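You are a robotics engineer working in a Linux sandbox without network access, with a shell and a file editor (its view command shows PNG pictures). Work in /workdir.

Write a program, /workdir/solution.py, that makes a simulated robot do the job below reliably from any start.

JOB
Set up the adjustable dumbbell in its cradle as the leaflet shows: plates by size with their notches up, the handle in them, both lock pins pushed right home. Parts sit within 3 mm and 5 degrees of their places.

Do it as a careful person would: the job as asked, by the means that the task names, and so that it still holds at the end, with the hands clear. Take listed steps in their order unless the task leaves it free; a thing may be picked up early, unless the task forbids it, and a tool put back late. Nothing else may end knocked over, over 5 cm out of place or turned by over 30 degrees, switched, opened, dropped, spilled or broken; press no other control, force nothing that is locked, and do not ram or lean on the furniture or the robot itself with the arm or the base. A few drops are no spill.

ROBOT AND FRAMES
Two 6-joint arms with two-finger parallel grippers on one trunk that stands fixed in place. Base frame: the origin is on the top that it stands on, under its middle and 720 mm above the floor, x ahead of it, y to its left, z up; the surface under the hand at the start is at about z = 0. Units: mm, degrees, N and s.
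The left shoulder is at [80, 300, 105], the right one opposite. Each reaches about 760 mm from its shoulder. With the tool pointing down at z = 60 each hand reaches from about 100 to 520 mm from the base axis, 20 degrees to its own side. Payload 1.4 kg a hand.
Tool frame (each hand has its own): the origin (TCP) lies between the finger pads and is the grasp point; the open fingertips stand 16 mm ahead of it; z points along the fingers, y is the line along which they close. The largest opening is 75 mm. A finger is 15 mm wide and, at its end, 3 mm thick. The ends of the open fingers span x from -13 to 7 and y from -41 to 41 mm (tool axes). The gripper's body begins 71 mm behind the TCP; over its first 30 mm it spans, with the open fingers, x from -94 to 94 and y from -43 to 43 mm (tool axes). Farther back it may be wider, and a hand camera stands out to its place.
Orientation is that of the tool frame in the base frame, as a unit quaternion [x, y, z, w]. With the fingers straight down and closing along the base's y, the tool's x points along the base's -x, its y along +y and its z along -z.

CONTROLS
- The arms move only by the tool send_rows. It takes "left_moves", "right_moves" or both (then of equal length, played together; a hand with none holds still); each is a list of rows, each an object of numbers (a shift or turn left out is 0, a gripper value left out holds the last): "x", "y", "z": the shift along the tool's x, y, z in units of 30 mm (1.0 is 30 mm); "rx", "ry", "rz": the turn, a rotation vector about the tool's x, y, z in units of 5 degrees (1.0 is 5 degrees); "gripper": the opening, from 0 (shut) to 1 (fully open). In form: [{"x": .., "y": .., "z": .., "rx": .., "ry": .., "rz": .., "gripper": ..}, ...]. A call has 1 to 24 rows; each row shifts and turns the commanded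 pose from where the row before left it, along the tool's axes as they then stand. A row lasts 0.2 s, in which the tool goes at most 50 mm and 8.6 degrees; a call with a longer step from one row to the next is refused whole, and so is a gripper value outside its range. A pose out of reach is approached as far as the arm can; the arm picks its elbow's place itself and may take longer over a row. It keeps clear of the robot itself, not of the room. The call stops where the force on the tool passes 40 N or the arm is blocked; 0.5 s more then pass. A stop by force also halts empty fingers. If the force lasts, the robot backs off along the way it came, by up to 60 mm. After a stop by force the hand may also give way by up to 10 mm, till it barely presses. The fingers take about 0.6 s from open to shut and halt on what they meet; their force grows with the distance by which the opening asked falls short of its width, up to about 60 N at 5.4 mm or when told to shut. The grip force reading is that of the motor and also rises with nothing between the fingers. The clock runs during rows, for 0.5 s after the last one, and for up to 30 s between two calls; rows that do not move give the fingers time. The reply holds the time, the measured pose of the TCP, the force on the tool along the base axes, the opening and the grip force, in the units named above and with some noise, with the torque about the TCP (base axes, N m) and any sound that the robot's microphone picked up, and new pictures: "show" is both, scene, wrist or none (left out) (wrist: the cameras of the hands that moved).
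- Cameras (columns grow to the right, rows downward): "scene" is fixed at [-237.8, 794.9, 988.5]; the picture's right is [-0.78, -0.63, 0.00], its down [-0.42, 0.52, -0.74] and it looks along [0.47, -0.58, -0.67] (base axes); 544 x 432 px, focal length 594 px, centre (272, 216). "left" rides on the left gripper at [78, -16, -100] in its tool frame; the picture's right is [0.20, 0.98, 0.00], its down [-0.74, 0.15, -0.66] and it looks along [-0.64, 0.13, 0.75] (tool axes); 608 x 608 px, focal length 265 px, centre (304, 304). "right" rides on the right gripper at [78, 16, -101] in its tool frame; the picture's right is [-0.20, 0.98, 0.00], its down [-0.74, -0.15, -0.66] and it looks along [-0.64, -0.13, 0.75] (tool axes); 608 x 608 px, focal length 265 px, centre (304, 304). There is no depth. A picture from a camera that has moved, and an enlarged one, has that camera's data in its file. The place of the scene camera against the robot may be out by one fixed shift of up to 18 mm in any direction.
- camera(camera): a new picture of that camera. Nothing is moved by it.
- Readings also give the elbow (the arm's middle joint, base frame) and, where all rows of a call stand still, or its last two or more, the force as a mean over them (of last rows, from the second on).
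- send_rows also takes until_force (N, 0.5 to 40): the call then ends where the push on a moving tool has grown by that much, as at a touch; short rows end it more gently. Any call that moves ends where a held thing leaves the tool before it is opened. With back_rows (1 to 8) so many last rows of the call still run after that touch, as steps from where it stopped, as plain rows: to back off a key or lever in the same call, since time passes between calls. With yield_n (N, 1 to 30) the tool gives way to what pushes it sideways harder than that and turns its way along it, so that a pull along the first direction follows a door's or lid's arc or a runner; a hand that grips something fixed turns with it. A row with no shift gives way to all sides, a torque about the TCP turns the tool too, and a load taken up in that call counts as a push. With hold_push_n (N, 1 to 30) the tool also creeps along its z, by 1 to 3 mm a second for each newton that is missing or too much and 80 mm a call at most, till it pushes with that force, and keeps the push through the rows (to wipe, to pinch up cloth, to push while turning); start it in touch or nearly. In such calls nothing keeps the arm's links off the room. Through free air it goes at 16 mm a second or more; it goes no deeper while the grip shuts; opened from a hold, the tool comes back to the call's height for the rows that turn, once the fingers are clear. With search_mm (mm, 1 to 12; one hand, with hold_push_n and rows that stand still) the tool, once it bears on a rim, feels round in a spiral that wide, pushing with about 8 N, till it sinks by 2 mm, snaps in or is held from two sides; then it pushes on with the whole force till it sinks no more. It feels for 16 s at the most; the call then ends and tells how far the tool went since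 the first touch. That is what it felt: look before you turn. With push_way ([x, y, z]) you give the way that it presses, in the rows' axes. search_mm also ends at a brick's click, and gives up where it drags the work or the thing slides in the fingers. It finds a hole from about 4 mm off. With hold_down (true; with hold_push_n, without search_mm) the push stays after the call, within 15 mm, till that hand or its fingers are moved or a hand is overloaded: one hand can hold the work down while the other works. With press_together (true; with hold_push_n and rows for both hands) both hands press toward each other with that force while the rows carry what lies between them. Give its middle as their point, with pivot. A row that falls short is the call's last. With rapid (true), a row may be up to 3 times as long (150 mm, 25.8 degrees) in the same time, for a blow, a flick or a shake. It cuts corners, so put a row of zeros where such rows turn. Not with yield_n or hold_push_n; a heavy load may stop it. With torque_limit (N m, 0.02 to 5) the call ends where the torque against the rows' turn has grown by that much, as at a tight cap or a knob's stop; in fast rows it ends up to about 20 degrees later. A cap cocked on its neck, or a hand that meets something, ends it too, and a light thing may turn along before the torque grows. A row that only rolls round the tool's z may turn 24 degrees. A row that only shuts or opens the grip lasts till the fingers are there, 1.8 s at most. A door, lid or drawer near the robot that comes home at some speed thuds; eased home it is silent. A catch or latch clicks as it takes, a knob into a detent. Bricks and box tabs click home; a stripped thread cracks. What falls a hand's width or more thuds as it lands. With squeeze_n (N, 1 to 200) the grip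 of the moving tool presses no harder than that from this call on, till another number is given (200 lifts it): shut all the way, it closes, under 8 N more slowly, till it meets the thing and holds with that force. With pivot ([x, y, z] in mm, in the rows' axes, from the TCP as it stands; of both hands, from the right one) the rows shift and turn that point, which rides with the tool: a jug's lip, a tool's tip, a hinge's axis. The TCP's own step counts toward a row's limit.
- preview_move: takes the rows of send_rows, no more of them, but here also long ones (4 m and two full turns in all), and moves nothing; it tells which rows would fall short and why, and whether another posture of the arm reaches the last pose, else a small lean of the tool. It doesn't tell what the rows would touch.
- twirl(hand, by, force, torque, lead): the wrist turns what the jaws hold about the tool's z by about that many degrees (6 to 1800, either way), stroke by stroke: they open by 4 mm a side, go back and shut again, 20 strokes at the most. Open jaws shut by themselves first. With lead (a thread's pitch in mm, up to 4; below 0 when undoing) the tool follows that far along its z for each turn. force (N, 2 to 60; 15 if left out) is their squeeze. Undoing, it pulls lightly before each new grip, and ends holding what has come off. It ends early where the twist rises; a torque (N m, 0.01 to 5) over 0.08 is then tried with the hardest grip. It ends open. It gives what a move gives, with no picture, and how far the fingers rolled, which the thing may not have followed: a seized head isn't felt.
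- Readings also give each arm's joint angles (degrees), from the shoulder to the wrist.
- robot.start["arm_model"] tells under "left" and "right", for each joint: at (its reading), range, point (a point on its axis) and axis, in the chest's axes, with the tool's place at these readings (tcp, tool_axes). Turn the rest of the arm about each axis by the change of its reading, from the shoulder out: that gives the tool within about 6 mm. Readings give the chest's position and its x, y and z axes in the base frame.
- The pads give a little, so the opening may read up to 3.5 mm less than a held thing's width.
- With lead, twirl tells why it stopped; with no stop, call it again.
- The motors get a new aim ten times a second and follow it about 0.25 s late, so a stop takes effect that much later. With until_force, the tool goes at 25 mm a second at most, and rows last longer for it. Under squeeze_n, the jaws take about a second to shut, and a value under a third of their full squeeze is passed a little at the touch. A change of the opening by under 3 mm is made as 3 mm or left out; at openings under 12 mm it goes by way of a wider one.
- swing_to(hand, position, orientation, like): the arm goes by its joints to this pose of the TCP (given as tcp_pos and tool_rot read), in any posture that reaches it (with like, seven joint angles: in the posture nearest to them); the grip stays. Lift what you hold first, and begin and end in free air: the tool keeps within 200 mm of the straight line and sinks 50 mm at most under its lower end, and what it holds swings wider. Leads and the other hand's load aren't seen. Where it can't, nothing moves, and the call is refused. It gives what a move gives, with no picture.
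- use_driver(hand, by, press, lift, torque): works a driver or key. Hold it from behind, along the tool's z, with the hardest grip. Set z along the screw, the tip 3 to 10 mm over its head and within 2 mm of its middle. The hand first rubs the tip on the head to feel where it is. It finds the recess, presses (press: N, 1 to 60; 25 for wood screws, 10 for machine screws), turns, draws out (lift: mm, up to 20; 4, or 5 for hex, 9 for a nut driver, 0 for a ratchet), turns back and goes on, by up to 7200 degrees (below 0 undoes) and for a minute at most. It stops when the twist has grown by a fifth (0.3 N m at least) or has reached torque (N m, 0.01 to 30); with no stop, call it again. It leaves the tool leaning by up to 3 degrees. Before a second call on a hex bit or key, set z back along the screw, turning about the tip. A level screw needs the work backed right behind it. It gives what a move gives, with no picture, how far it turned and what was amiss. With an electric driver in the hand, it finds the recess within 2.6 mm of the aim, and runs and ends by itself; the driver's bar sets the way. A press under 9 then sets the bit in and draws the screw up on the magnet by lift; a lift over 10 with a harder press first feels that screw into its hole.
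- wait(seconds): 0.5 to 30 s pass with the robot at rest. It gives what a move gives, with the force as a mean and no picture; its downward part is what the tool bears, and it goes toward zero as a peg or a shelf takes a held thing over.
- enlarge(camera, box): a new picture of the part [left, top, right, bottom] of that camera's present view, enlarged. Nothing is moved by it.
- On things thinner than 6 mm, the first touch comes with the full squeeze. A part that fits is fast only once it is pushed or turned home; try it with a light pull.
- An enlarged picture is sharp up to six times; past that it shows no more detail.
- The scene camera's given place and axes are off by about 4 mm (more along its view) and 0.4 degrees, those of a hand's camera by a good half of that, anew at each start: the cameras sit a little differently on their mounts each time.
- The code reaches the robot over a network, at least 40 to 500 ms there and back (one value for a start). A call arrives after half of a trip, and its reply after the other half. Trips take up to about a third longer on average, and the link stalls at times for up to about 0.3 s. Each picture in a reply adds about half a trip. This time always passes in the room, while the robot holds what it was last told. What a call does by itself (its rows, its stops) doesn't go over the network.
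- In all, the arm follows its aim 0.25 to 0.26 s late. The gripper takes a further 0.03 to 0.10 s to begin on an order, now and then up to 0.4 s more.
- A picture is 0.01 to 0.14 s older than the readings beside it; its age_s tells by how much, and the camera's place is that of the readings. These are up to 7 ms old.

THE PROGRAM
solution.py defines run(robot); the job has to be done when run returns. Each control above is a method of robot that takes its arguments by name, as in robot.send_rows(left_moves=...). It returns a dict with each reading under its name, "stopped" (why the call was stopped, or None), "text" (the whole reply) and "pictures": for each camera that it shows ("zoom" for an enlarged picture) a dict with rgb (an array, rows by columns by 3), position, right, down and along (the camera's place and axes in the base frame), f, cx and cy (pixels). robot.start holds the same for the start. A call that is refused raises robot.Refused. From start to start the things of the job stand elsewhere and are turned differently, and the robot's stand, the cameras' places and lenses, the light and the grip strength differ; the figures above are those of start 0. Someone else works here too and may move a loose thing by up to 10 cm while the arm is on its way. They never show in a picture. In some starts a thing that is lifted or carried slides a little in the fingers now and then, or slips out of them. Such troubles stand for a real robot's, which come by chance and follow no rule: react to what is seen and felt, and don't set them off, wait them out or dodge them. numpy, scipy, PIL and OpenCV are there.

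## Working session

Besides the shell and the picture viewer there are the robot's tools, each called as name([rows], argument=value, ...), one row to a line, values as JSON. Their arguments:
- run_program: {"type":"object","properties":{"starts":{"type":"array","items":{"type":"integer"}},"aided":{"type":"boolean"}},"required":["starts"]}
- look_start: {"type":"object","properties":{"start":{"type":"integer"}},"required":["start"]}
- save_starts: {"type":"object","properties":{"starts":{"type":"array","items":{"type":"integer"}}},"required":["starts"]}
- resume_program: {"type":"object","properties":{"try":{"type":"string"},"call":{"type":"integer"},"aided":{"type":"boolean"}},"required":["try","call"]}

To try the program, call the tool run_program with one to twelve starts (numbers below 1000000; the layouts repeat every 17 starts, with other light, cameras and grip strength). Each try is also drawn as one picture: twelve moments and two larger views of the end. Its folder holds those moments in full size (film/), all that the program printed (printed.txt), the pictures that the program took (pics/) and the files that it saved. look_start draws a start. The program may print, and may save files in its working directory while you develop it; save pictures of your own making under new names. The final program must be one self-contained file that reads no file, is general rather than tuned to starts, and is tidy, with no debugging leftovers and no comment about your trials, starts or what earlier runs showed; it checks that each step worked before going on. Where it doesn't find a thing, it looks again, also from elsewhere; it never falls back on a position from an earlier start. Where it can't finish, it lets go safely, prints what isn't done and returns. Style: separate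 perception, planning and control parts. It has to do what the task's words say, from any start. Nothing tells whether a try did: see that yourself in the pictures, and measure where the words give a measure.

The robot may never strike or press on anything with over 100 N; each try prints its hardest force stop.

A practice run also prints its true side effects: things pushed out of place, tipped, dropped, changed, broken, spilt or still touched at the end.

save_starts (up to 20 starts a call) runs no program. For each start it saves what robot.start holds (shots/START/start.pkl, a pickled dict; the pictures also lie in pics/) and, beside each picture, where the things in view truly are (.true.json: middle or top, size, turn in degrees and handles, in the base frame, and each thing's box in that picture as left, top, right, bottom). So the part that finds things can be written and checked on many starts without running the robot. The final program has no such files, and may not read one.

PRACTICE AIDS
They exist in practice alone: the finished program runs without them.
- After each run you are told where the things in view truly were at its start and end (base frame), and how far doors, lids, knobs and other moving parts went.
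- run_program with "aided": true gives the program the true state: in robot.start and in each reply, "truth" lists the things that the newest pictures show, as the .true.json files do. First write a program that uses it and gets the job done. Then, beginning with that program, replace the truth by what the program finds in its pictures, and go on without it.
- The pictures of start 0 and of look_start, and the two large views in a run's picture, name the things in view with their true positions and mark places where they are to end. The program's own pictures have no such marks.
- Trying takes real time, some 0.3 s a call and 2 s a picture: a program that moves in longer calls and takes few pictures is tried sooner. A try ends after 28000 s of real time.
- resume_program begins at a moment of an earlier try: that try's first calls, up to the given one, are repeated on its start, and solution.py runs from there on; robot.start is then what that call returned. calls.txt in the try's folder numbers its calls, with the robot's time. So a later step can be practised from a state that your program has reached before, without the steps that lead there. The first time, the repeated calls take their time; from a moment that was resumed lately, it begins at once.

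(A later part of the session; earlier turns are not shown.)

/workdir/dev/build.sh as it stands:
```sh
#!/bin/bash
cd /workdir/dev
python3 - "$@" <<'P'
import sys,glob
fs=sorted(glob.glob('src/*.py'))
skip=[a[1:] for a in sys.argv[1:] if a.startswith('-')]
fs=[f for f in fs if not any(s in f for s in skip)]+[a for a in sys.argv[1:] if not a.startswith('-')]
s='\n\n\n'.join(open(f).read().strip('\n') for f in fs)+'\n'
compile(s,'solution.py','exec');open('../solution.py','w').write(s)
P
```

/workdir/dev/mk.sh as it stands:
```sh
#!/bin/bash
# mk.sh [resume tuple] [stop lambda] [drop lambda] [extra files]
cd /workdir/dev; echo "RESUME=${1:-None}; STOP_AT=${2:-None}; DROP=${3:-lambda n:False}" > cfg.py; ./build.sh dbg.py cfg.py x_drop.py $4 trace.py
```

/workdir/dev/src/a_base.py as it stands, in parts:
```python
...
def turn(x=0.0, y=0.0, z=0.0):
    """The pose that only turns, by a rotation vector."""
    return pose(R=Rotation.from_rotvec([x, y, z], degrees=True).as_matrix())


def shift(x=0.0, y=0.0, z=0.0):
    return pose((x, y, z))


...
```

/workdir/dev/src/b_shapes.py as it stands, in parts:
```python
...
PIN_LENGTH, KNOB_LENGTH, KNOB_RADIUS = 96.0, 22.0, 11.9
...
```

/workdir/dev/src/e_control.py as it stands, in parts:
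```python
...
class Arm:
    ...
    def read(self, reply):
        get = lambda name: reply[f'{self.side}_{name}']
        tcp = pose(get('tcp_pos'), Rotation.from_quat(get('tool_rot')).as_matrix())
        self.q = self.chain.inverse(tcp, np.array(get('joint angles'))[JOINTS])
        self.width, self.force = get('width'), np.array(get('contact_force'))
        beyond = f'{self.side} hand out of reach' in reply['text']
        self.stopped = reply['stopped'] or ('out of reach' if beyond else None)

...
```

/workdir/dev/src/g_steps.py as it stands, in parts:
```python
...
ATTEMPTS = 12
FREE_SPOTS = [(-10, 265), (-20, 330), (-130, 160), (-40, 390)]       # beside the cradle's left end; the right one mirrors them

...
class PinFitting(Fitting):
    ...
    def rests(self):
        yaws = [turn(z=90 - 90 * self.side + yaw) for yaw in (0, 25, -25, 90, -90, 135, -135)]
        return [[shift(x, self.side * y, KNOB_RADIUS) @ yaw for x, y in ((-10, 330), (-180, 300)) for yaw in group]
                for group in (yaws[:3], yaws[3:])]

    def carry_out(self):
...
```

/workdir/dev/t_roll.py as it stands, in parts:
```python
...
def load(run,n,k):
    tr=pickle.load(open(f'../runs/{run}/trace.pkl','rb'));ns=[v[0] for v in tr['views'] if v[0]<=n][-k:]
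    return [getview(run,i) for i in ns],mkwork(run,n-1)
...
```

```bash
cd /workdir/dev; cat src/e_control.py; cat x_drop.py q.py
```

```text
# ---------------------------------------------------------------------------------------------
# Control. Poses are given in the cradle's frame; each arm learns from its pictures of the
# cradle where it stands in that frame and by how much its joint readings are off.
# ---------------------------------------------------------------------------------------------

LEFT, RIGHT = 1, -1                                              # also the signs of the cradle's two ends
SIDE_NAMES = {LEFT: 'left', RIGHT: 'right'}
JOINTS = [0, 1, 3, 4, 5, 6]                                      # the readings that belong to a joint
FRICTION = np.array([0.3, 0.65, 0.62, 0.45, 0.52, 0.45])        # a moving joint's lag, degrees
STIFFNESS = np.array([80, 80, 80, 10, 10, 10]) * 1000 * RAD      # N mm for each degree
ELBOW, LEAST_ELBOW = 2, 22.0                                     # a stretched arm is hard to steer
FULL_OPENING = 75.0
ROWS_PER_CALL = 24
LEAST_CRADLE_POINTS = 200                                        # a mere sliver of the cradle misleads

OFFSETS, MOUNT, STAND, PLAY = slice(0, 6), slice(6, 12), slice(12, 18), slice(18, 24)
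CALIBRATION_SIGMA = np.r_[2, 2, 2, 5, 3, 3, 1.5, 1.5, 1.5, 0.2, 0.2, 0.2, 30, 30, 2, 0.2, 0.2, 10, [0.15] * 6]


class Chain:
    """An arm's joints, as the robot describes them."""

    def __init__(self, model, chest):
        self.at = np.array(model['at'])[JOINTS]
        self.limits = np.array(model['range'], float)[JOINTS]
        self.limits[ELBOW, 0] = LEAST_ELBOW
        self.points = apply(chest, np.array(model['point'])[JOINTS])
        axes = np.array(model['axis'])[JOINTS] @ chest[:3, :3].T
        self.axes = axes / np.linalg.norm(axes, axis=1)[:, None]
        self.home = chest @ pose(model['tcp'], Rotation.from_matrix(np.transpose(model['tool_axes'])).as_matrix())

    def forward(self, q):
        """The tool's pose, and its shift and turn for each degree of each joint."""
        turns = Rotation.from_rotvec(self.axes * (q - self.at)[:, None], degrees=True).as_matrix()
        T, points, axes = np.eye(4), [], []
        for point, axis, R in zip(self.points, self.axes, turns):
            points.append(apply(T, point))
            axes.append(T[:3, :3] @ axis)
            T = T @ pose(point - R @ point, R)
        T = T @ self.home
        return T, np.c_[np.cross(axes, T[:3, 3] - points) * RAD, axes].T

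    def inverse(self, goal, q, limits=None):
        """Joint angles for a pose; at a limit the tool's position counts for more than its turn."""
        low, high = (-np.inf, np.inf) if limits is None else limits.T
        weight = np.repeat([1, 0.4], 3)
        for _ in range(40):
            T, rates = self.forward(q)
            miss = weight * np.r_[goal[:3, 3] - T[:3, 3], to_twist(goal @ inv(T))[3:]]
            damping = np.eye(6) * np.sqrt(0.05 * np.linalg.norm(miss[:3]) + 0.005 * np.linalg.norm(miss[3:]))
            step = lsq_linear(np.r_[weight[:, None] * rates, damping], np.r_[miss, np.zeros(6)],
                              (low - q, high - q), 'bvls').x
            q = q + step / max(1, np.abs(step).max() / 20)
            if np.abs(step).max() < 1e-3:
                break
        return q


class Calibration:
    """A Kalman filter over joint offsets, the camera's mount, the arm's stand and the joints' play."""

    def __init__(self, chain, mount):
        self.chain, self.nominal_mount = chain, mount
        self.restart(np.eye(4))

    def restart(self, cradle):
        """Begins anew from a rough pose of the cradle in the base frame."""
        self.cradle, self.state, self.cov = cradle, np.zeros(24), np.diag(CALIBRATION_SIGMA ** 2)

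    @property
    def base(self):
        """The pose of the robot's base."""
        return inv(self.cradle @ from_twist(self.state[STAND]))

    @property
    def mount(self):
        return self.nominal_mount @ from_twist(self.state[MOUNT])

    def tool(self, q, state=None):
        x = self.state if state is None else state
        return inv(self.cradle @ from_twist(x[STAND])) @ self.chain.forward(q + x[OFFSETS] + x[PLAY])[0]

    def joints(self, tool, near):
        error = self.state[OFFSETS] + self.state[PLAY]
        limits = self.chain.limits + [4, -4] + error[:, None]
        return self.chain.inverse(self.cradle @ from_twist(self.state[STAND]) @ tool, near + error, limits) - error

    def camera(self, q, state=None):
        x = self.state if state is None else state
        return self.tool(q, x) @ self.nominal_mount @ from_twist(x[MOUNT])

    def rates(self, q, state):
        """The twist that the cradle seems to make in the picture for each number of the state."""
        here = self.camera(q, state)
        return np.array([to_twist(here @ inv(self.camera(q, state + d))) for d in np.eye(24) * 0.01]).T / 0.01

    def loosen(self, drift=0.03):
        """Forgets the play, which changes with each move, and lets the offsets drift."""
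        self.cov[PLAY, :] = self.cov[:, PLAY] = 0
        self.cov[PLAY, PLAY] = np.diag(CALIBRATION_SIGMA[PLAY] ** 2)
        self.cov[OFFSETS, OFFSETS] += np.eye(6) * drift ** 2

    def doubt(self, q):
        rates = self.rates(q, self.state)
        return rates @ self.cov @ rates.T

    def learn(self, q, fit):
        prior = self.state.copy()
        prior[PLAY] = 0
        x = prior
        for _ in range(3):
            rates = self.rates(q, x)
            gain = self.cov @ rates.T @ np.linalg.inv(rates @ self.cov @ rates.T + fit.cov)
            x = prior + gain @ (to_twist(self.camera(q, x) @ fit.pose) + rates @ (x - prior))
        self.state, self.cov = x, self.cov - gain @ rates @ self.cov

    def learn_pad_plane(self, seen):
        """A plate's middle, seen here from the camera, lies midway between the pads: that shows the mount."""
        def off_plane(x):
            return apply(self.nominal_mount @ from_twist(x[MOUNT]), seen)[1]
        miss = off_plane(self.state)
        rates = np.array([off_plane(self.state + d) - miss for d in np.eye(24) * 0.01]) / 0.01
        self.cov[MOUNT, MOUNT] += np.diag([0.1, 0.1, 0.1, 0, 0, 0]) ** 2
        gain = self.cov @ rates / (rates @ self.cov @ rates + 0.6 ** 2 + (miss / 2) ** 2)
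        self.state, self.cov = self.state - gain * miss, self.cov - np.outer(gain, rates @ self.cov)


def between(a, b, part):
    turned = to_twist(inv(a) @ b)[3:] * part
    return pose(a[:3, 3] + (b[:3, 3] - a[:3, 3]) * part, (a @ turn(*turned))[:3, :3])


def sample_path(stops, pace):
    """One pose for each row along straight lines through the stops, easing in and out."""
    steps = [to_twist(inv(a) @ b) for a, b in zip(stops, stops[1:])]
    marks = np.cumsum([0] + [max(np.linalg.norm(s[:3]), 5 * np.linalg.norm(s[3:]), 1e-3) for s in steps])
    count = int(np.ceil(marks[-1] / pace)) + 3
    speed = np.minimum(1, np.minimum((np.arange(count) + 1) / 2, (count - np.arange(count)) ** 2 / 12))
    places = np.interp(np.cumsum(speed) / speed.sum() * marks[-1], marks, np.arange(len(stops)))
    legs = np.minimum(places.astype(int), len(steps) - 1)
    return [between(stops[k], stops[k + 1], place - k) for k, place in zip(legs, places)]


class Arm:
    """Moves one hand. Its joints lag by their friction and sag under a load, so it aims past its goal."""

    def __init__(self, robot, sign):
        start, side = robot.start, SIDE_NAMES[sign]
        self.robot, self.sign, self.side = robot, sign, side
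        self.chain = Chain(start['arm_model'][side], pose(start['chest position'], np.transpose(start['chest axes'])))
        self.read(start)
        self.wide = View(start['pictures'][side])
        self.calibration = Calibration(self.chain, inv(self.chain.forward(self.q)[0]) @ self.wide.reported)
        self.aim, self.bias = self.q.copy(), np.zeros(6)
        self.bear()

    def read(self, reply):
        get = lambda name: reply[f'{self.side}_{name}']
        tcp = pose(get('tcp_pos'), Rotation.from_quat(get('tool_rot')).as_matrix())
        self.q = self.chain.inverse(tcp, np.array(get('joint angles'))[JOINTS])
        self.width, self.force = get('width'), np.array(get('contact_force'))
        beyond = f'{self.side} hand out of reach' in reply['text']
        self.stopped = reply['stopped'] or ('out of reach' if beyond else None)

    @property
    def tool(self):
        return self.calibration.tool(self.q)

    def bear(self, point=(0, 0, 0), force=(0, 0, 0)):
        """Notes the force that is to act on the hand from now on, at a point in the tool's frame."""
        self.load = np.array(point, float), self.calibration.cradle[:3, :3] @ force

    def sag(self, q):
        """How far the joints yield to the load."""
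        (T, rates), (point, force) = self.chain.forward(q), self.load
        return np.r_[force / RAD, np.cross(T[:3, :3] @ point, force)] @ rates / STIFFNESS

    def send(self, rows, **options):
        self.read(self.robot.send_rows(**{f'{self.side}_moves': rows}, **options))

    def move(self, *stops, pace=25.0, opening=None, free=True, **options):
        """Goes through the stops; returns False if the robot stopped it. A free move touches nothing."""
        begin, q = self.q, self.q
        lean = np.clip((self.aim - self.bias + self.sag(q) - q) / FRICTION, -1, 1)
        aims = []
        for tool in sample_path([self.tool, *stops], pace):
            ahead = self.calibration.joints(tool, q)
            lean = np.clip(lean + (ahead - q) / 0.02, -1, 1)
            q = ahead
            aims.append(np.clip(q + self.bias - self.sag(q) + FRICTION * lean, *(self.chain.limits + [1, -1]).T))
        if not self.follow(aims, opening, **options):
            return False
        if free:
            slack = self.aim + self.sag(self.q) - self.q
            sliding = (np.abs(self.q - begin) > 0.15) & (np.abs(lean) == 1)
            self.bias += np.where(sliding, 0.6 * (slack - FRICTION * lean - self.bias), 0)
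            self.bias = np.clip(self.bias, slack - 1.2 * FRICTION, slack + 1.2 * FRICTION)
        return True

    def follow(self, aims, opening=None, **options):
        rows, T = [], self.chain.forward(self.aim)[0]
        for aim in aims:
            goal = self.chain.forward(aim)[0]
            whole = to_twist(inv(T) @ goal)
            pieces = int(max(np.linalg.norm(whole[:3]) / 48, np.linalg.norm(whole[3:]) / 8.2)) + 1
            for piece in range(pieces, 0, -1):
                ahead = between(T, goal, 1 / piece)
                twist = to_twist(inv(T) @ ahead) / np.repeat([30, 5], 3)
                rows.append(dict(zip(('x', 'y', 'z', 'rx', 'ry', 'rz'), twist.tolist())))
                T = ahead
        if opening is not None:
            rows[0]['gripper'] = opening / FULL_OPENING
        for k in range(0, len(rows), ROWS_PER_CALL):
            self.send(rows[k:k + ROWS_PER_CALL], **options)
            if self.stopped:
                if 'left the tool' in self.stopped:
                    self.bear()
                self.aim, self.bias = self.q - self.sag(self.q), np.zeros(6)
                return False
        self.aim = aims[-1]
        return True

    def solve(self, tool):
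        """Joint angles for a pose, or for the nearest one within the joints' limits."""
        return self.calibration.joints(tool, self.chain.at)

    def reaches(self, tool, lean=0.5):
        """Whether the tool gets there, leaning by no more than this."""
        miss = np.abs(to_twist(inv(tool) @ self.calibration.tool(self.solve(tool))))
        return miss[:3].max() < lean / 3 + 0.3 and miss[3:].max() < lean

    def way(self, start, goal):
        """Stops along a straight line, with the hand turning the way that its joints allow."""
        count = int(angle_between(start, goal) // 40) * 3
        joints = np.linspace(self.solve(start), self.solve(goal), count + 2)[1:-1]
        places = np.linspace(start[:3, 3], goal[:3, 3], count + 2)[1:-1]
        return [start, *[pose(p, self.calibration.tool(q)[:3, :3]) for p, q in zip(places, joints)], goal]

    def relax(self):
        """Takes back the push that the arm has built up against whatever it touches."""
        rest = self.q + self.bias - self.sag(self.q)
        self.follow([(self.aim + rest) / 2, rest, rest])

    def grip(self, opening, squeeze=200):
        self.send([{'gripper': opening / FULL_OPENING}], squeeze_n=squeeze)

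    def look(self, points=None):
        """A new picture, with the hand's own fingers noted in it; enlarged round the points if any are given."""
        if points is None:
            view = self.wide = View(self.robot.camera(camera=self.side)['pictures'][self.side])
        else:
            size = self.wide.size
            px = np.clip(self.wide.pixels(apply(inv(self.calibration.camera(self.q)), points)), 0, size)
            half = int(np.clip(np.ptp(px, axis=0).max() / 2 + 10, 55, size.min() / 2))
            middle = np.clip((px.min(0) + px.max(0)) / 2, half, size - half).astype(int)
            box = np.r_[middle - half, middle + half].tolist()
            view = View(self.robot.enlarge(camera=self.side, box=box)['pictures']['zoom'])
        self.q = self.chain.inverse(view.reported @ inv(self.calibration.nominal_mount), self.q)
        self.calibration.loosen()
        self.place_view(view)
        return view

    def place_view(self, view):
        view.pose, view.doubt = self.calibration.camera(self.q), self.calibration.doubt(self.q)
        view.add_hand(inv(self.calibration.mount), self.width)

    def orient(self, view, cradle, others=(), least=0.3):
        """Corrects the calibration and the view's pose by the cradle; returns whether it showed."""
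        others = seen_from(view, others)
        count = len(visible_edges(view, cradle, inv(view.pose), others, 3.0).points)
        if count < LEAST_CRADLE_POINTS * (0.45 if view.wary else 1):
            return False
        for _ in range(2):
            fit = locate(view, cradle, inv(view.pose), 2 * view.doubt, others, 0.62)
            if fit.support >= least:
                self.calibration.learn(self.q, fit)
                self.place_view(view)
                return True
            self.calibration.loosen(0.4)
            self.place_view(view)
        return False

    @property
    def fingers(self):
        return finger_bodies(self.tool, self.width)
# dev only: fault injection. Scenarios are popped from /workdir/dev/queue
import random as _rd,os as _os
SC={}
for _f in sorted(_os.listdir('/workdir/dev/queue')):
    try: _os.rename('/workdir/dev/queue/'+_f,'/workdir/dev/queue_done/'+_f)
    except OSError: continue
    SC=eval(open('/workdir/dev/queue_done/'+_f).read());break
log('SCENARIO',SC)
def _hit(s,what):
    for k,v in SC.items():
        if k in s.name and v[0]==what and not getattr(s,'hit',0): s.hit=1;return v[1:] or (0,)
def _letgo(s,op):
    log('DROP',robot.n,tw(s.thing.pose).round());s.arm.grip(op);robot.wait(seconds=1)
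    h=s.work.hold;s.work.hold=None;s.arm.bear();s.work.lose(h.thing,'was dropped on purpose')
def _patch(C,op):
    lift,fetch=C.lift,C.fetch
    def lift2(s):
        a=_hit(s,'drop')
        if not a: return lift(s)
        here=s.thing.pose
        s.work.carry(shift(z=min(25,a[0][2]))@here,shift(*a[0][:3])@here@turn(*a[0][3:]),pace=20 if C is PlateFitting else 12);_letgo(s,op)
    def fetch2(s):
        a=_hit(s,'believe')
        if a: s.thing.pose=shift(*a[0][:3])@s.thing.pose@turn(*a[0][3:]);s.thing.strayed=a[1]
        return fetch(s)
    put=C.put_in
    def put2(s):
        a=_hit(s,'late')
        if a:
            if C is PinFitting: s.measure()
            else: s.work.carry(at_height(shift(*a[0][:3])@s.place,s.thing.pose[2,3]),pace=15)
            s.work.carry(shift(*a[0][:3])@s.place@turn(*a[0][3:]),pace=15);_letgo(s,op)
        return put(s)
    C.lift,C.fetch,C.put_in=lift2,fetch2,put2
_patch(PlateFitting,16);_patch(HandleFitting,40);_patch(PinFitting,34)
import sys,os,glob
for f in glob.glob('/workdir/dev/queue*/*'): os.remove(f)
for k,s in enumerate(sys.argv[1:]): eval(s);open('/workdir/dev/queue/%02d'%k,'w').write(s)
```

```bash
cd /workdir/dev; cat src/d_finding.py; cat summ.sh lg.sh lg2.sh trace.py dbg.py
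```

```text
# ---------------------------------------------------------------------------------------------
# Perception: finding things anywhere on the bench by their colours and outlines.
# ---------------------------------------------------------------------------------------------

# How each colour shows against the bench, in log tones: lightness and its spread, tint (r, g, b) and its spread.
LOOKS = dict(table=(-0.1, 0.3, (-0.01, 0, 0.01), 0.04), wood=(-1.0, 0.5, (0.16, -0.01, -0.15), 0.07),
             grey=(-0.85, 0.4, (-0.095, -0.03, 0.125), 0.045), black=(-1.35, 0.35, (-0.06, -0.03, 0.09), 0.05),
             steel=(-0.3, 0.35, (-0.1, -0.02, 0.12), 0.04), red=(-1.1, 0.45, (0.5, -0.3, -0.2), 0.14),
             blue=(-1.1, 0.45, (-0.44, -0.12, 0.56), 0.12), orange=(-0.75, 0.3, (0.7, -0.05, -0.65), 0.12),
             yellow=(-0.6, 0.3, (0.47, 0.33, -0.8), 0.16))
NEUTRALS = ('grey', 'black', 'steel')


def ground_tone(view):
    """The tone of the bench, taken from the lighter part of what lies below the camera."""
    pixels = np.indices(view.free.shape)[::-1, ::4, ::4].reshape(2, -1).T
    rays = view.rays(pixels)
    downward = rays @ view.reported[2, :3] < -0.45 * np.linalg.norm(rays, axis=1)
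    tones = view.tone[::4, ::4].reshape(-1, 3)[downward & view.free[::4, ::4].ravel()]
    light = tones.mean(1)
    return np.median(tones[(light >= np.percentile(light, 60)) & (light <= np.percentile(light, 90))], axis=0)


def colour_shares(view):
    """For each colour, a map of how likely each pixel is to show it."""
    tone = view.tone - ground_tone(view)
    light = tone.mean(2)
    tint = tone - light[..., None]
    odds = {colour: np.exp(-((light - mean) / sigma) ** 2 / 2 - ((tint - hue) ** 2).sum(2) / blur ** 2 / 2) / blur
            for colour, (mean, sigma, hue, blur) in LOOKS.items()}
    total = sum(odds.values()) + 0.1
    shares = {colour: share / total for colour, share in odds.items()}
    neutral = sum(shares[colour] for colour in NEUTRALS)
    return dict(shares, grey=neutral, steel=neutral, black=shares['black'] + 0.8 * shares['grey'])


class Evidence:
    """Maps of what speaks for (1) or against (-1) each colour of a kind; 0 where something known is in the way."""

    def __init__(self, view, kind, known, may_hide=False):
        view.shares = shares = view.shares or colour_shares(view)
        self.view, self.kind, self.maps = view, kind, {}
        clear = view.free & ~view.outline(view.fingers, 6)
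        doubtful = may_hide and view.outline(seen_from(view, known), 1)
        for colour in {colour for _, colour in kind.blocks.pieces}:
            taken = view.outline(seen_from(view, known), 1, NEUTRALS if colour in NEUTRALS else [colour])
            against = np.where(doubtful, 0.12, 0.4) * (1 - shares[colour]) + 0.6 * shares['table']
            if may_hide and colour == 'steel':
                against = -0.2 * shares['table']        # turned oddly, it mirrors the bench
            self.maps[colour] = np.float32((shares[colour] * ~taken - against) * clear)

    def nearby(self, places):
        """How much of the kind's main colour shows round each of these places."""
        points = apply(inv(self.view.pose), places)
        px = np.clip(self.view.pixels(points), 0, self.view.size - 1).astype(int)
        share = cv2.blur(np.maximum(self.maps[self.kind.colour], 0), (31, 31))
        return share[px[:, 1], px[:, 0]] * self.view.sees(points)

    def sampled(self, poses):
        """A quick measure for many poses: the mean evidence at points within the thing."""
        points, colours = self.kind.blocks.inner_points
        points = apply(inv(self.view.pose) @ poses, points)
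        px = self.view.pixels(points)
        inside = ((px > 0) & (px < self.view.size - 1)).all(2) & (points[..., 2] > 20)
        values = np.zeros(inside.shape, np.float32)
        for colour, evidence in self.maps.items():
            values[:, colours == colour] = read_at(evidence, px[:, colours == colour])
        return (values * inside).mean(1)

    def summed(self, poses):
        """For each pose, the sum of the evidence within the thing's outline, and that outline's area."""
        poses, sums, areas = inv(self.view.pose) @ poses, np.zeros(len(poses)), np.zeros(len(poses))
        for colour, evidence in self.maps.items():
            pieces = [np.int32(np.clip(self.view.pixels(apply(poses, corners)), -3000, 3000) + 0.5)
                      for corners, shade in self.kind.blocks.pieces if shade == colour]
            corners = np.concatenate(pieces, axis=1)
            low, high = np.maximum(corners.min(1), 0), np.minimum(corners.max(1) + 1, self.view.size)
            for k in np.flatnonzero((high > low).all(1)):
                patch = evidence[low[k, 1]:high[k, 1], low[k, 0]:high[k, 0]]
                mask = np.zeros(patch.shape, np.uint8)
                for piece in pieces:
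                    cv2.fillConvexPoly(mask, cv2.convexHull(piece[k] - low[k]), 1)
                area = cv2.countNonZero(mask)
                sums[k] += cv2.mean(patch, mask)[0] * area
                areas[k] += area
        return sums, areas

    def mean(self, T):
        total, area = self.summed(T[None])
        return total[0] / max(area[0], 1)


def breed(merit_of, poses, sigmas, rounds=8, brood=160):
    """Improves on the poses by ever smaller random shifts and turns (along the bench's axes); returns the best."""
    rng, merit = np.random.default_rng(0), merit_of(poses)
    for k in range(rounds):
        best = np.argsort(-merit)[:max(3, 16 - 2 * k)]
        parents = poses[rng.choice(best, brood)]
        steps = rng.standard_normal((brood, 6)) * sigmas * 0.78 ** k * (rng.random((brood, 6)) < 0.7)
        children = from_twist(steps * [0, 0, 0, 1, 1, 1]) @ parents
        children[:, :3, 3] = parents[:, :3, 3] + steps[:, :3]
        poses, merit = np.concatenate([poses[best], children]), np.r_[merit[best], merit_of(children)]
    return poses[merit.argmax()]


def likely_poses(evidence, places, count):
    """The best few resting poses of a kind, starting from the given places on the bench."""
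    kind = evidence.kind
    places = np.c_[places, np.full(len(places), kind.height)]
    places = places[evidence.nearby(places) > 0.06][:30000]
    if not len(places):
        return []
    yaws = [yaw for yaw in np.arange(-180, 180, 7.5) if np.allclose(kind.plainest(turn(z=yaw)), turn(z=yaw))]
    poses = np.array([from_twist(np.c_[places, np.tile([0, 0, yaw], (len(places), 1))]) for yaw in yaws])
    fitting = np.array([evidence.sampled(turned) for turned in poses])
    poses, fitting = poses[fitting > 0.1], fitting[fitting > 0.1]
    found = []
    while len(found) < count and len(poses):
        near = np.linalg.norm(poses[:, :2, 3] - poses[fitting.argmax(), :2, 3], axis=1) < kind.shape.radius * 0.7
        starts = poses[near][np.argsort(-fitting[near])[:300]]
        found.append(breed(lambda tried: evidence.summed(tried)[0], starts, [7, 7, 0, 0, 0, 7]))
        poses, fitting = poses[~near], fitting[~near]
    return sorted(found, key=lambda T: -evidence.summed(T[None])[0][0])


def confirm(evidence, guess, known, tilt=1.0):
    """The thing's pose if its edges and its colours bear the guess out, else None."""
    if evidence.mean(guess) < 0.12:
        return None
    view = evidence.view
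    cov = carried(inv(guess), view.doubt) + spread(3, 3, 2.5, tilt, tilt, 3)
    fit = sight(view, evidence.kind.shape, guess, cov, known, enough=0.4)
    return fit.pose if fit.support > 0.33 and fit.count > 25 and evidence.mean(fit.pose) > 0.15 else None


def find_near(view, kind, guess, slack, known, strayed):
    """The pose of a thing that should lie about at the guess, or None. One that has strayed may be tilted."""
    evidence = Evidence(view, kind, known, strayed)
    guess = breed(lambda tried: evidence.summed(tried)[0], guess[None], [slack, slack, 0, 0, 0, 0.7 * slack], 6, 100)
    return confirm(evidence, guess, known, 3.0 if strayed else 1.0)


def find_all(view, kind, places, known):
    """Poses of things of a kind that rest on the bench in view, other than the known bodies."""
    known, found = list(known), []
    for guess in likely_poses(Evidence(view, kind, known), places, 5):
        place = confirm(Evidence(view, kind, known), guess, known)
        if place is not None:
            found.append(place)
            known.append((kind.shape, place))
    return found


STRAY_PLACES = np.mgrid[-400:301:10, -300:301:10, 5:130:10].reshape(3, -1).T.astype(float)


def mean_evidence(evidences, T):
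    """How well several views together bear out a pose, and the thing's area in each."""
    sums, areas = np.hstack([evidence.summed(T[None]) for evidence in evidences])
    return sums.sum() / max(areas.sum(), 1), areas


def likely_stray(evidences, places, odds):
    """The pose, turned in any way, that fits the colours in all views best near these places."""
    kind, rng = evidences[0].kind, np.random.default_rng(0)
    hull = kind.shape.corners[ConvexHull(kind.shape.corners).vertices]

    def unburied(poses):
        poses[:, 2, 3] -= np.minimum(apply(poses, hull)[..., 2].min(1), 0)
        return poses

    def quick(poses):
        return sum(evidence.sampled(unburied(poses)) for evidence in evidences)

    def exact(poses):
        return sum(evidence.summed(unburied(poses))[0] for evidence in evidences)

    turns = Rotation.from_quat(rng.standard_normal((8000, 4))).as_rotvec(degrees=True)
    poses = from_twist(np.c_[rng.choice(places, len(turns), p=odds / odds.sum()), turns])
    guess = breed(quick, poses, np.repeat([10, 14], 3), 8, 1500)
    guess = breed(exact, guess @ EIGHT_ROLLS, np.repeat([7, 10], 3))
    return breed(exact, guess @ EIGHT_ROLLS, np.repeat([3, 4], 3), 6, 100)


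def best_shown(views, shape, poses, known):
    """Of these poses, the one that the edges in the views bear out best; in doubt, the most upright."""
    def merit(T):
        fits = [refine(view, shape, guess, guess, spread(1.5, 1.5), seen_from(view, known), (4, 3, 2))
                for view in views for guess in [inv(view.pose) @ T]]
        return np.average([fit.support for fit in fits], weights=[fit.count + 1 for fit in fits]) + 0.025 * T[2, 2]
    return max(poses, key=merit)


def pin_rests(guess):
    """The guess, and how else a pin may lie or stand with its knob there: its shaft is too shiny to tell by colour."""
    x, y, _ = apply(guess, [0, KNOB_LENGTH / 2, 0])
    turns = [turn(x=-90)] + [turn(z=yaw) @ turn(x=5) for yaw in range(0, 360, 6)]
    return [PIN.plainest(guess)] + [shift(x, y, KNOB_RADIUS) @ T @ shift(y=-KNOB_LENGTH / 2) for T in turns]


def roll_by_hole(view, handle):
    """The handle's pose, rolled to where a hole shows in its collar. One that faces down hides behind the bar."""
    face = np.sign(apply(inv(handle), view.pose[:3, 3])[1]) * COLLAR_FACE
    rings = [lathed([(face, radius)], 12) - [0, 0, HOLE_DROP] for radius in (2, 7.5)]

    def darkness(T):
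        inner, outer = read_at(view.tone, view.pixels(apply(inv(view.pose) @ T, rings))).mean(2)
        return np.percentile(outer, 20) - np.percentile(inner, 30)
    best = max(handle @ EIGHT_ROLLS, key=darkness)
    return best if darkness(best) > 0.35 else handle


def settled(shape, place, known):
    """The pose in which a thing rests on the bench by itself, if there is one close by and free; else the given one."""
    rests = []
    for normal in ConvexHull(shape.corners).equations[:, :3] @ place[:3, :3].T:
        if normal[2] < -np.cos(13 * RAD):
            rest = pose(place[:3, 3], (turn(*np.cross(normal, [0, 0, -1]) / RAD) @ place)[:3, :3])
            rests.append(shift(z=-lowest([(shape, rest)])) @ rest)
    rest = min(rests, key=lambda T: apply(T, shape.middle)[2], default=None)
    if rest is not None and abs(rest[2, 3] - place[2, 3]) < 8 and gap([(shape, rest)], known) > -1:
        return rest
    return shift(z=max(0, -lowest([(shape, place)]))) @ place


def confirm_stray(evidences, place, known):
    """The pose as the edges in the best views give it, if two of them and the colours bear it out; else None."""
    kind, cov, witnesses = evidences[0].kind, spread(4, 5), 0
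    for k in np.argsort(mean_evidence(evidences, place)[1])[-3:]:
        doubt = carried(inv(place), evidences[k].view.doubt)
        fit = sight(evidences[k].view, kind.shape, place, cov + doubt, known, enough=0.4)
        if fit.support > 0.3 and fit.count > 25:
            place, cov, witnesses = fit.pose, fit.cov + doubt + spread(1, 1), witnesses + 1
    if witnesses < 2 or mean_evidence(evidences, place)[0] < 0.2:
        return None
    if kind in PLATES.values():
        place = best_shown([evidence.view for evidence in evidences], kind.shape, place @ EIGHT_ROLLS, known)
    else:
        place = max(place @ EIGHT_ROLLS, key=lambda T: T[2, 2])
    return settled(kind.blocks, kind.plainest(place), known)


def find_stray(views, kind, near, known):
    """The pose of a thing that may lie in any way round a place, or None."""
    evidences = [Evidence(view, kind, known, True) for view in views]
    places = STRAY_PLACES + [near[0], near[1], 0]
    votes = np.sort([evidence.nearby(places) for evidence in evidences], axis=0)[:-1].sum(0)
    for _ in range(3):
        if votes.max() > 0.1:
            close = np.linalg.norm(places - places[votes.argmax()], axis=1) < 50
            guess = likely_stray(evidences, places[close], votes[close] ** 2)
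            guess = best_shown(views, kind.shape, pin_rests(guess), known) if kind is PIN else guess
            place = confirm_stray(evidences, guess, known)
            if place is not None:
                return place
            votes[close] = 0
    return None
#!/bin/bash
for d in ../runs/$1_*; do echo "$(basename $d): $(grep -h '^END' $d/log.txt) | $(grep -h TROUBLE $d/log.txt | cut -c9-70 | head -${2:-6} | tr '\n' ';') $(grep -c Traceback $d/log.txt | grep -v '^0')"; done
#!/bin/bash
grep -h "^SCEN\|TROUBLE\|^ plan\|^ stray\|^DROP\|STOPPED" ../runs/$1/log.txt | grep -v "on purpose" | sed -e 's/array(//g; s/  */ /g; s/\[ /[/g; s/stopped in row.*limit at/F/; s/(the readings.*one//; s/.normal., //; s/ of the left//g' | cut -c1-${2:-175} | uniq | head -${3:-40}
#!/bin/bash
# lg2.sh run from-pattern nlines
grep -v "orient" ../runs/$1/log.txt | sed -e 's/array(//g; s/  */ /g; s/\[ /[/g' | cut -c1-${4:-165} | sed -n "/$2/,\$p" | head -${3:-60}
# dev-only tracing
import time as _time,traceback as _tb
_run=run;_t0=_time.time();TR={}
def _wrap(o,name,after):
    f=getattr(o,name) if not isinstance(o,dict) else o[name]
    def g(*a,**k):
        r=f(*a,**k);after(r,*a,**k);return r
    if isinstance(o,dict): o[name]=g
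    else: setattr(o,name,g)
NAMES={'red':'small','blue':'medium','black':'large','orange':'dumbbell handle','yellow':'lock pin'}
def _C():
    if 'C' not in TR:
        b=inv(TR['work'].arms[1].calibration.base)[:3,3]
        if b[0]<100: return np.zeros(3)
        TR['C']=np.array([350,min((-20,-70,-120),key=lambda y:abs(y-b[1])),0.])
    return TR['C']
def _truth(shape,T):
    col=shape.pieces[0][1]
    if col not in NAMES or not robot.truth: return ''
    p=apply(T,[0,-37,0]) if col=='yellow' else T[:3,3]
    t=robot.near(NAMES[col],p+_C())
    return '' if not t else 'true-est %s y%s t%s'%((np.subtract(t['centre'],_C())-p).round(1),t.get('yaw'),t.get('tilt'))
_loc=locate
def locate(view,shape,*a,**k):
    f=_loc(view,shape,*a,**k);TR['fit']=f;TR['tried']=shape.pieces[0][1]=='grey';return f
def _sight(f,view,shape,guess,*a,**k):
    log('  sight',robot.n,shape.pieces[0][1],'%.2f'%f.support,f.count,tw(f.pose).round(1),_truth(shape,f.pose))
    TR['views'][-1][3].append((shape.pieces[0][1],f.pose,f.support))
_wrap(globals(),'sight',_sight)
def _look(v,a,*z): TR['views'].append([robot.n,a.side,(v.pose,a.width,a.calibration.mount),[]])
_wrap(Arm,'look',_look)
def _ori(r,a,v,*x,**k):
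    log('  orient',robot.n,a.side[0],'%.2f'%TR['fit'].support,TR['fit'].count,'' if r else 'FAILED') if r or TR.pop('tried',0) else None;TR['tried']=0;TR['views'][-1][2]=(v.pose,a.width,a.calibration.mount)
_wrap(Arm,'orient',_ori)
def _mv(ok,a,*s,**k):
    g=s[-1];log('  go',robot.n,a.side[0],g[:3,3].round(),'err',np.r_[a.tool[:3,3]-g[:3,3],tw(a.tool@inv(g))[3:]].round(1),'F',a.force,'w',a.width,'' if ok else 'STOPPED %s q %s'%(a.stopped,a.q.round()))
    if not ok: log(robot.last['text'][:300])
    for l in robot.last['text'].split('\n'):
        if 'sound' in l or 'heard' in l: log('   ',l)
_wrap(Arm,'move',_mv)
_wrap(Arm,'grip',lambda r,a,o,*x,**k:log('  grip',robot.n,o,a.width,[l for l in robot.last['text'].split('\n') if 'sound' in l or 'heard' in l] or ''))
_wrap(globals(),'find_all',lambda r,v,kind,*a:log(' found',kind.name,[tw(T).round().tolist() for T in r]))
def _stray(r,views,kind,near,known): log(' stray',robot.n,kind.name,len(views),None if r is None else (tw(r).round(1),'normal',r[:3,1].round(2),'up',r[:3,2].round(2),_truth(kind.shape,r)))
_wrap(globals(),'find_stray',_stray)
_wrap(Workplace,'plan_rest',lambda r,w,a,t,gs,rs:log(' plan',len(gs),'grasp',tw(r[0].pose).round(),r[0].width,'tool',tw(r[0].tool(t.pose)).round(),'rest',tw(r[1]).round()))
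_att=attempt
def attempt(rb,action):
    step=action.__self__;work=TR['work']
    key=getattr(step,'name','clear')+('' if action.__name__!='put_aside' else ' abandon')
    if TR.get('skip') and key!=TR['skip']: return True
    if TR.get('skip') and TR.get('thing') is not None: step.thing=TR['thing'];work.hold and setattr(work.hold,'grasp',step.grasp)
    TR['skip']=None
    if STOP_AT and STOP_AT(key): raise Halt()
    def st():
        log('==',key,'call',robot.n,'t',robot.last.get('time'),'real %.0f'%(_time.time()-_t0))
        TR['states'][robot.n]=(key,_dump(work,step));TR['step']=step
        try: action()
        except Trouble as t: log('TROUBLE',robot.n,t);raise
    return _att(rb,st)
class Halt(Exception): pass
def _dump(w,step):
    h=w.hold;al=w.loose+w.lost;t=getattr(step,'thing',None)
    return pickle.dumps(dict(arms={e:(a.calibration.state,a.calibration.cov,a.calibration.nominal_mount,a.calibration.cradle,a.aim,a.bias,a.load) for e,a in w.arms.items()},
      pieces=w.cradle.pieces,loose=[(t.kind.name,t.pose,t.strayed,t in w.lost) for t in al],holders=[T for _,T in w.holders],thing=al.index(t) if t in al else None,busy=[a.side for a in w.busy],hold=h and (h.arm.side,al.index(h.thing),h.inhand)))
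_init=Workplace.__init__
def _winit(w,r):
    _init(w,r);TR['work']=w
    if RESUME:
        key,d=pickle.load(open('/workdir/runs/%s/trace.pkl'%RESUME[0],'rb'))['states'][RESUME[1]];d=pickle.loads(d);TR['skip']=key;robot.n=RESUME[1]
        if not isinstance(key,str):
            TR['skip']='seat a %s plate in slot %d of the %s end'%(key[1][0],key[1][2]+1,SIDE_NAMES[key[1][1]]) if key[0]=='seat_plate' else 'lay the handle in the plates' if key[0]=='seat_handle' else 'push the %s lock pin home'%SIDE_NAMES[key[1][0]]
            d['holders']=[at_height(levelled(T),0) for n,T in d['loose'] if 'plate' in n];d['loose']=[(n,T,False,False) for n,T in d['loose']];d['thing']=None
        for e,x in d['arms'].items():
            a=w.arms[e];c=a.calibration;c.state,c.cov,c.nominal_mount,c.cradle,a.aim,a.bias,a.load=x
        K={k.name:k for k in [HANDLE,PIN,*PLATES.values()]};A={a.side:a for a in w.arms.values()}
        w.cradle=Shape(d['pieces']);w.busy={A[s] for s in d['busy']};w.holders=[(RACK_CELL,T) for T in d['holders']];al=[]
        for n,T,s,l in d['loose']:
            t=Thing(K[n],T);t.strayed=s;al.append(t);(w.lost if l else w.loose).append(t)
        TR['thing']=None if d['thing'] is None else al[d['thing']]
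        if d['hold']:
            s,k,H=d['hold'][:3];w.hold=Hold(A[s],al[k],Grasp(None,0,0));w.hold.inhand=H
Workplace.__init__=_winit
def run(r):
    global robot
    robot=Rec(r);TR.update(views=[],states={})
    if RESUME: full_start(robot);robot.n=0
    try: _run(robot)
    except Halt: print('halted')
    except Exception: log(_tb.format_exc());raise
    finally:
        robot.save();pickle.dump(dict(views=TR['views'],states=TR['states']),open('trace.pkl','wb'))
        for a in TR['work'].arms.values(): log('cal',a.calibration.state[:18].round(1))
        log('END calls',robot.n,'t',robot.last.get('time'),'real %.0f'%(_time.time()-_t0))
import pickle,time as _time
np.set_printoptions(precision=2,suppress=True,linewidth=220)
LOG=open('log.txt','w')
def log(*a): print(*a,file=LOG,flush=True)
_N=[0]
def snap(view,bodies,tag='',s=1):
    img=cv2.resize(np.uint8(255*(view.rgb[:,:,::-1]/255.)**.7),None,fx=s,fy=s,interpolation=cv2.INTER_CUBIC)
    for k,(sh,T) in enumerate(bodies):
        col=[(0,255,0),(0,255,255),(255,0,255)][min(k,2)]
        for u in view.pixels(apply(T,visible_edges(view,sh,T,bodies[:k]+bodies[k+1:],4).points)): cv2.circle(img,tuple(int(x) for x in ((u+.5)*s-.5)*16),9,col,-1,cv2.LINE_AA,4)
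    _N[0]+=1;cv2.putText(img,tag,(4,600*s),0,.5,(0,255,255));cv2.imwrite('s%03d.jpg'%_N[0],img,[1,92])
def tw(T): return to_twist(T)
def truths(reply,name):
    t=reply.get('truth') or []
    if isinstance(t,dict): t=t.get('things',[])
    return [x for x in t if name in x['name']]
class Rec:
    """records calls"""
    def __init__(s,robot):
        s.r=robot;s.start=robot.start;s.Refused=robot.Refused;s.calls=[];s.last=robot.start;s.truth=robot.start.get('truth');s.n=0
    def __getattr__(s,name):
        f=getattr(s.r,name)
        def g(**k):
            o=f(**k);s.n+=1;s.last=o
            if o.get('pictures'): s.truth=o.get('truth')
            s.calls.append((s.n,name,k,{a:b for a,b in o.items() if a not in('pictures','text')},s.note));return o
        return g
    note=None
    def save(s): pickle.dump((s.calls,{a:b for a,b in s.start.items() if a!='pictures'}),open('calls.pkl','wb'))
    def near(s,name,p):
        t=truths({'truth':s.truth},name)
        if not t: return None
        t=min(t,key=lambda t:np.linalg.norm(np.subtract(t['centre'],p)));return t
def full_start(robot):
    st=dict(robot.start);st['pictures']=dict(st.get('pictures') or {})
    for h in('left','right'):
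        if h not in st['pictures']: st['pictures'][h]=robot.camera(camera=h)['pictures'][h]
    robot.start=st
```

```bash
cd /workdir/dev; python3 - <<'P'
p='src/g_steps.py';s=open(p).read()
s=s.replace("""FREE_SPOTS = [(-10, 265), (-20, 330), (-130, 160), (-40, 390)]       # beside the cradle's left end; the right one mirrors them""","""FREE_SPOTS = [(-10, 265), (-20, 330), (-130, 160), (-40, 390)]       # by the left end; mirrored for the right""")
s=s.replace("""        return [[shift(x, self.side * y, KNOB_RADIUS) @ yaw for x, y in ((-10, 330), (-180, 300)) for yaw in group]
                for group in (yaws[:3], yaws[3:])]
""","""        spots = [shift(x, self.side * y, KNOB_RADIUS) for x, y in ((-10, 330), (-180, 300))]
        return [[spot @ yaw @ turn(y=roll) for spot in spots for yaw in group for roll in rolls]
                for rolls in ([0], range(30, 360, 30)) for group in (yaws[:3], yaws[3:])]
""")
open(p,'w').write(s)
P
./mk.sh "('034_start401',567)"; python3 q.py; ls ../runs | tail -5
```

```text
031_start401
032_start401
033_start401
034_start401
035_start401
```

resume_program(try="034_start401", call=569, aided=true)

```text
start 401: the program ran to its end; ended at 1281 s after 93 calls; force stops 0; side effects: none; picture: runs/036_start401/film.png
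truly, at the start (base frame, mm): large weight plate middle [455.0, 312.0, 57.0], turned -90.0 degrees; large weight plate middle [455.0, 198.0, 57.0], turned -90.0 degrees; medium weight plate middle [455.0, 350.0, 51.0], turned -90.0 degrees; medium weight plate middle [455.0, 236.0, 51.0], turned -90.0 degrees; small weight plate middle [455.0, 160.0, 45.0], turned -90.0 degrees; small weight plate middle [455.0, 274.0, 45.0], turned -90.0 degrees; lock pin middle [230.0, 268.0, 12.0], turned -1.0 degrees; large weight plate middle [455.0, -390.0, 57.0], turned -90.0 degrees; large weight plate middle [455.0, -276.0, 57.0], turned -90.0 degrees; medium weight plate middle [455.0, -238.0, 51.0], turned -90.0 degrees; medium weight plate middle [455.0, -352.0, 51.0], turned -90.0 degrees; small weight plate middle [455.0, -200.0, 45.0], turned -90.0 degrees; small weight plate middle [455.0, -314.0, 45.0], turned -90.0 degrees; lock pin middle [230.0, -308.0, 12.0], turned -179.0 degrees; dumbbell handle middle [196.0, -13.0, 40.0], turned 105.0 degrees; steel handle weight middle [230.0, 495.0, 50.0], turned -90.0 degrees
truly, at the end (base frame, mm): large weight plate middle [350.0, 64.0, 62.0], turned -90.0 degrees; large weight plate middle [350.0, 77.0, 62.0], turned -90.0 degrees; medium weight plate middle [349.0, 91.0, 62.0], turned -90.0 degrees; medium weight plate middle [349.0, 105.0, 62.0], turned -90.0 degrees; small weight plate middle [350.0, 132.0, 62.0], turned -90.0 degrees; small weight plate middle [350.0, 119.0, 62.0], turned -90.0 degrees; lock pin middle [349.0, 100.0, 35.0], turned 0.0 degrees; large weight plate middle [350.0, -104.0, 62.0], turned -90.0 degrees; large weight plate middle [350.0, -117.0, 62.0], turned -90.0 degrees;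 medium weight plate middle [350.0, -145.0, 62.0], turned -90.0 degrees; medium weight plate middle [350.0, -131.0, 62.0], turned -90.0 degrees; small weight plate middle [350.0, -172.0, 62.0], turned -90.0 degrees; small weight plate middle [350.0, -159.0, 62.0], turned -90.0 degrees; lock pin middle [349.0, -140.0, 35.0], turned -180.0 degrees; dumbbell handle middle [350.0, -20.0, 62.0], turned 90.0 degrees; steel handle weight middle [230.0, 495.0, 50.0], turned -90.0 degrees
The dumbbell is set up.
```

```bash
cd /workdir/dev; rm -rf src_036; cp -r src src_036; ./build.sh; awk 'length>120' ../solution.py; wc -l ../solution.py; python3 - <<'P'
import json,glob,collections
seen=collections.defaultdict(set)
for f in sorted(glob.glob('/workdir/shots/*/pics/*scene*.true.json')):
    d=json.load(open(f)); d=d if isinstance(d,list) else d.get('things',d)
    cr=[t for t in d if 'cradle' in t['name']]
    for t in d:
        if not any(k in t['name'] for k in('plate','lock pin','dumbbell handle')):
            seen[t['name']].add((tuple(t.get('centre',t.get('top',[]))),tuple(t.get('size',[]))))
for k,v in seen.items(): print(k,sorted(v))
P
```

```text
1956 ../solution.py
steel handle weight [((230.0, 445.0, 50.0), (12.0, 12.0, 90.0)), ((230.0, 495.0, 50.0), (12.0, 12.0, 90.0))]
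white rope cord [((417.0, 465.0, 3.0), ()), ((417.0, 565.0, 3.0), ())]
```

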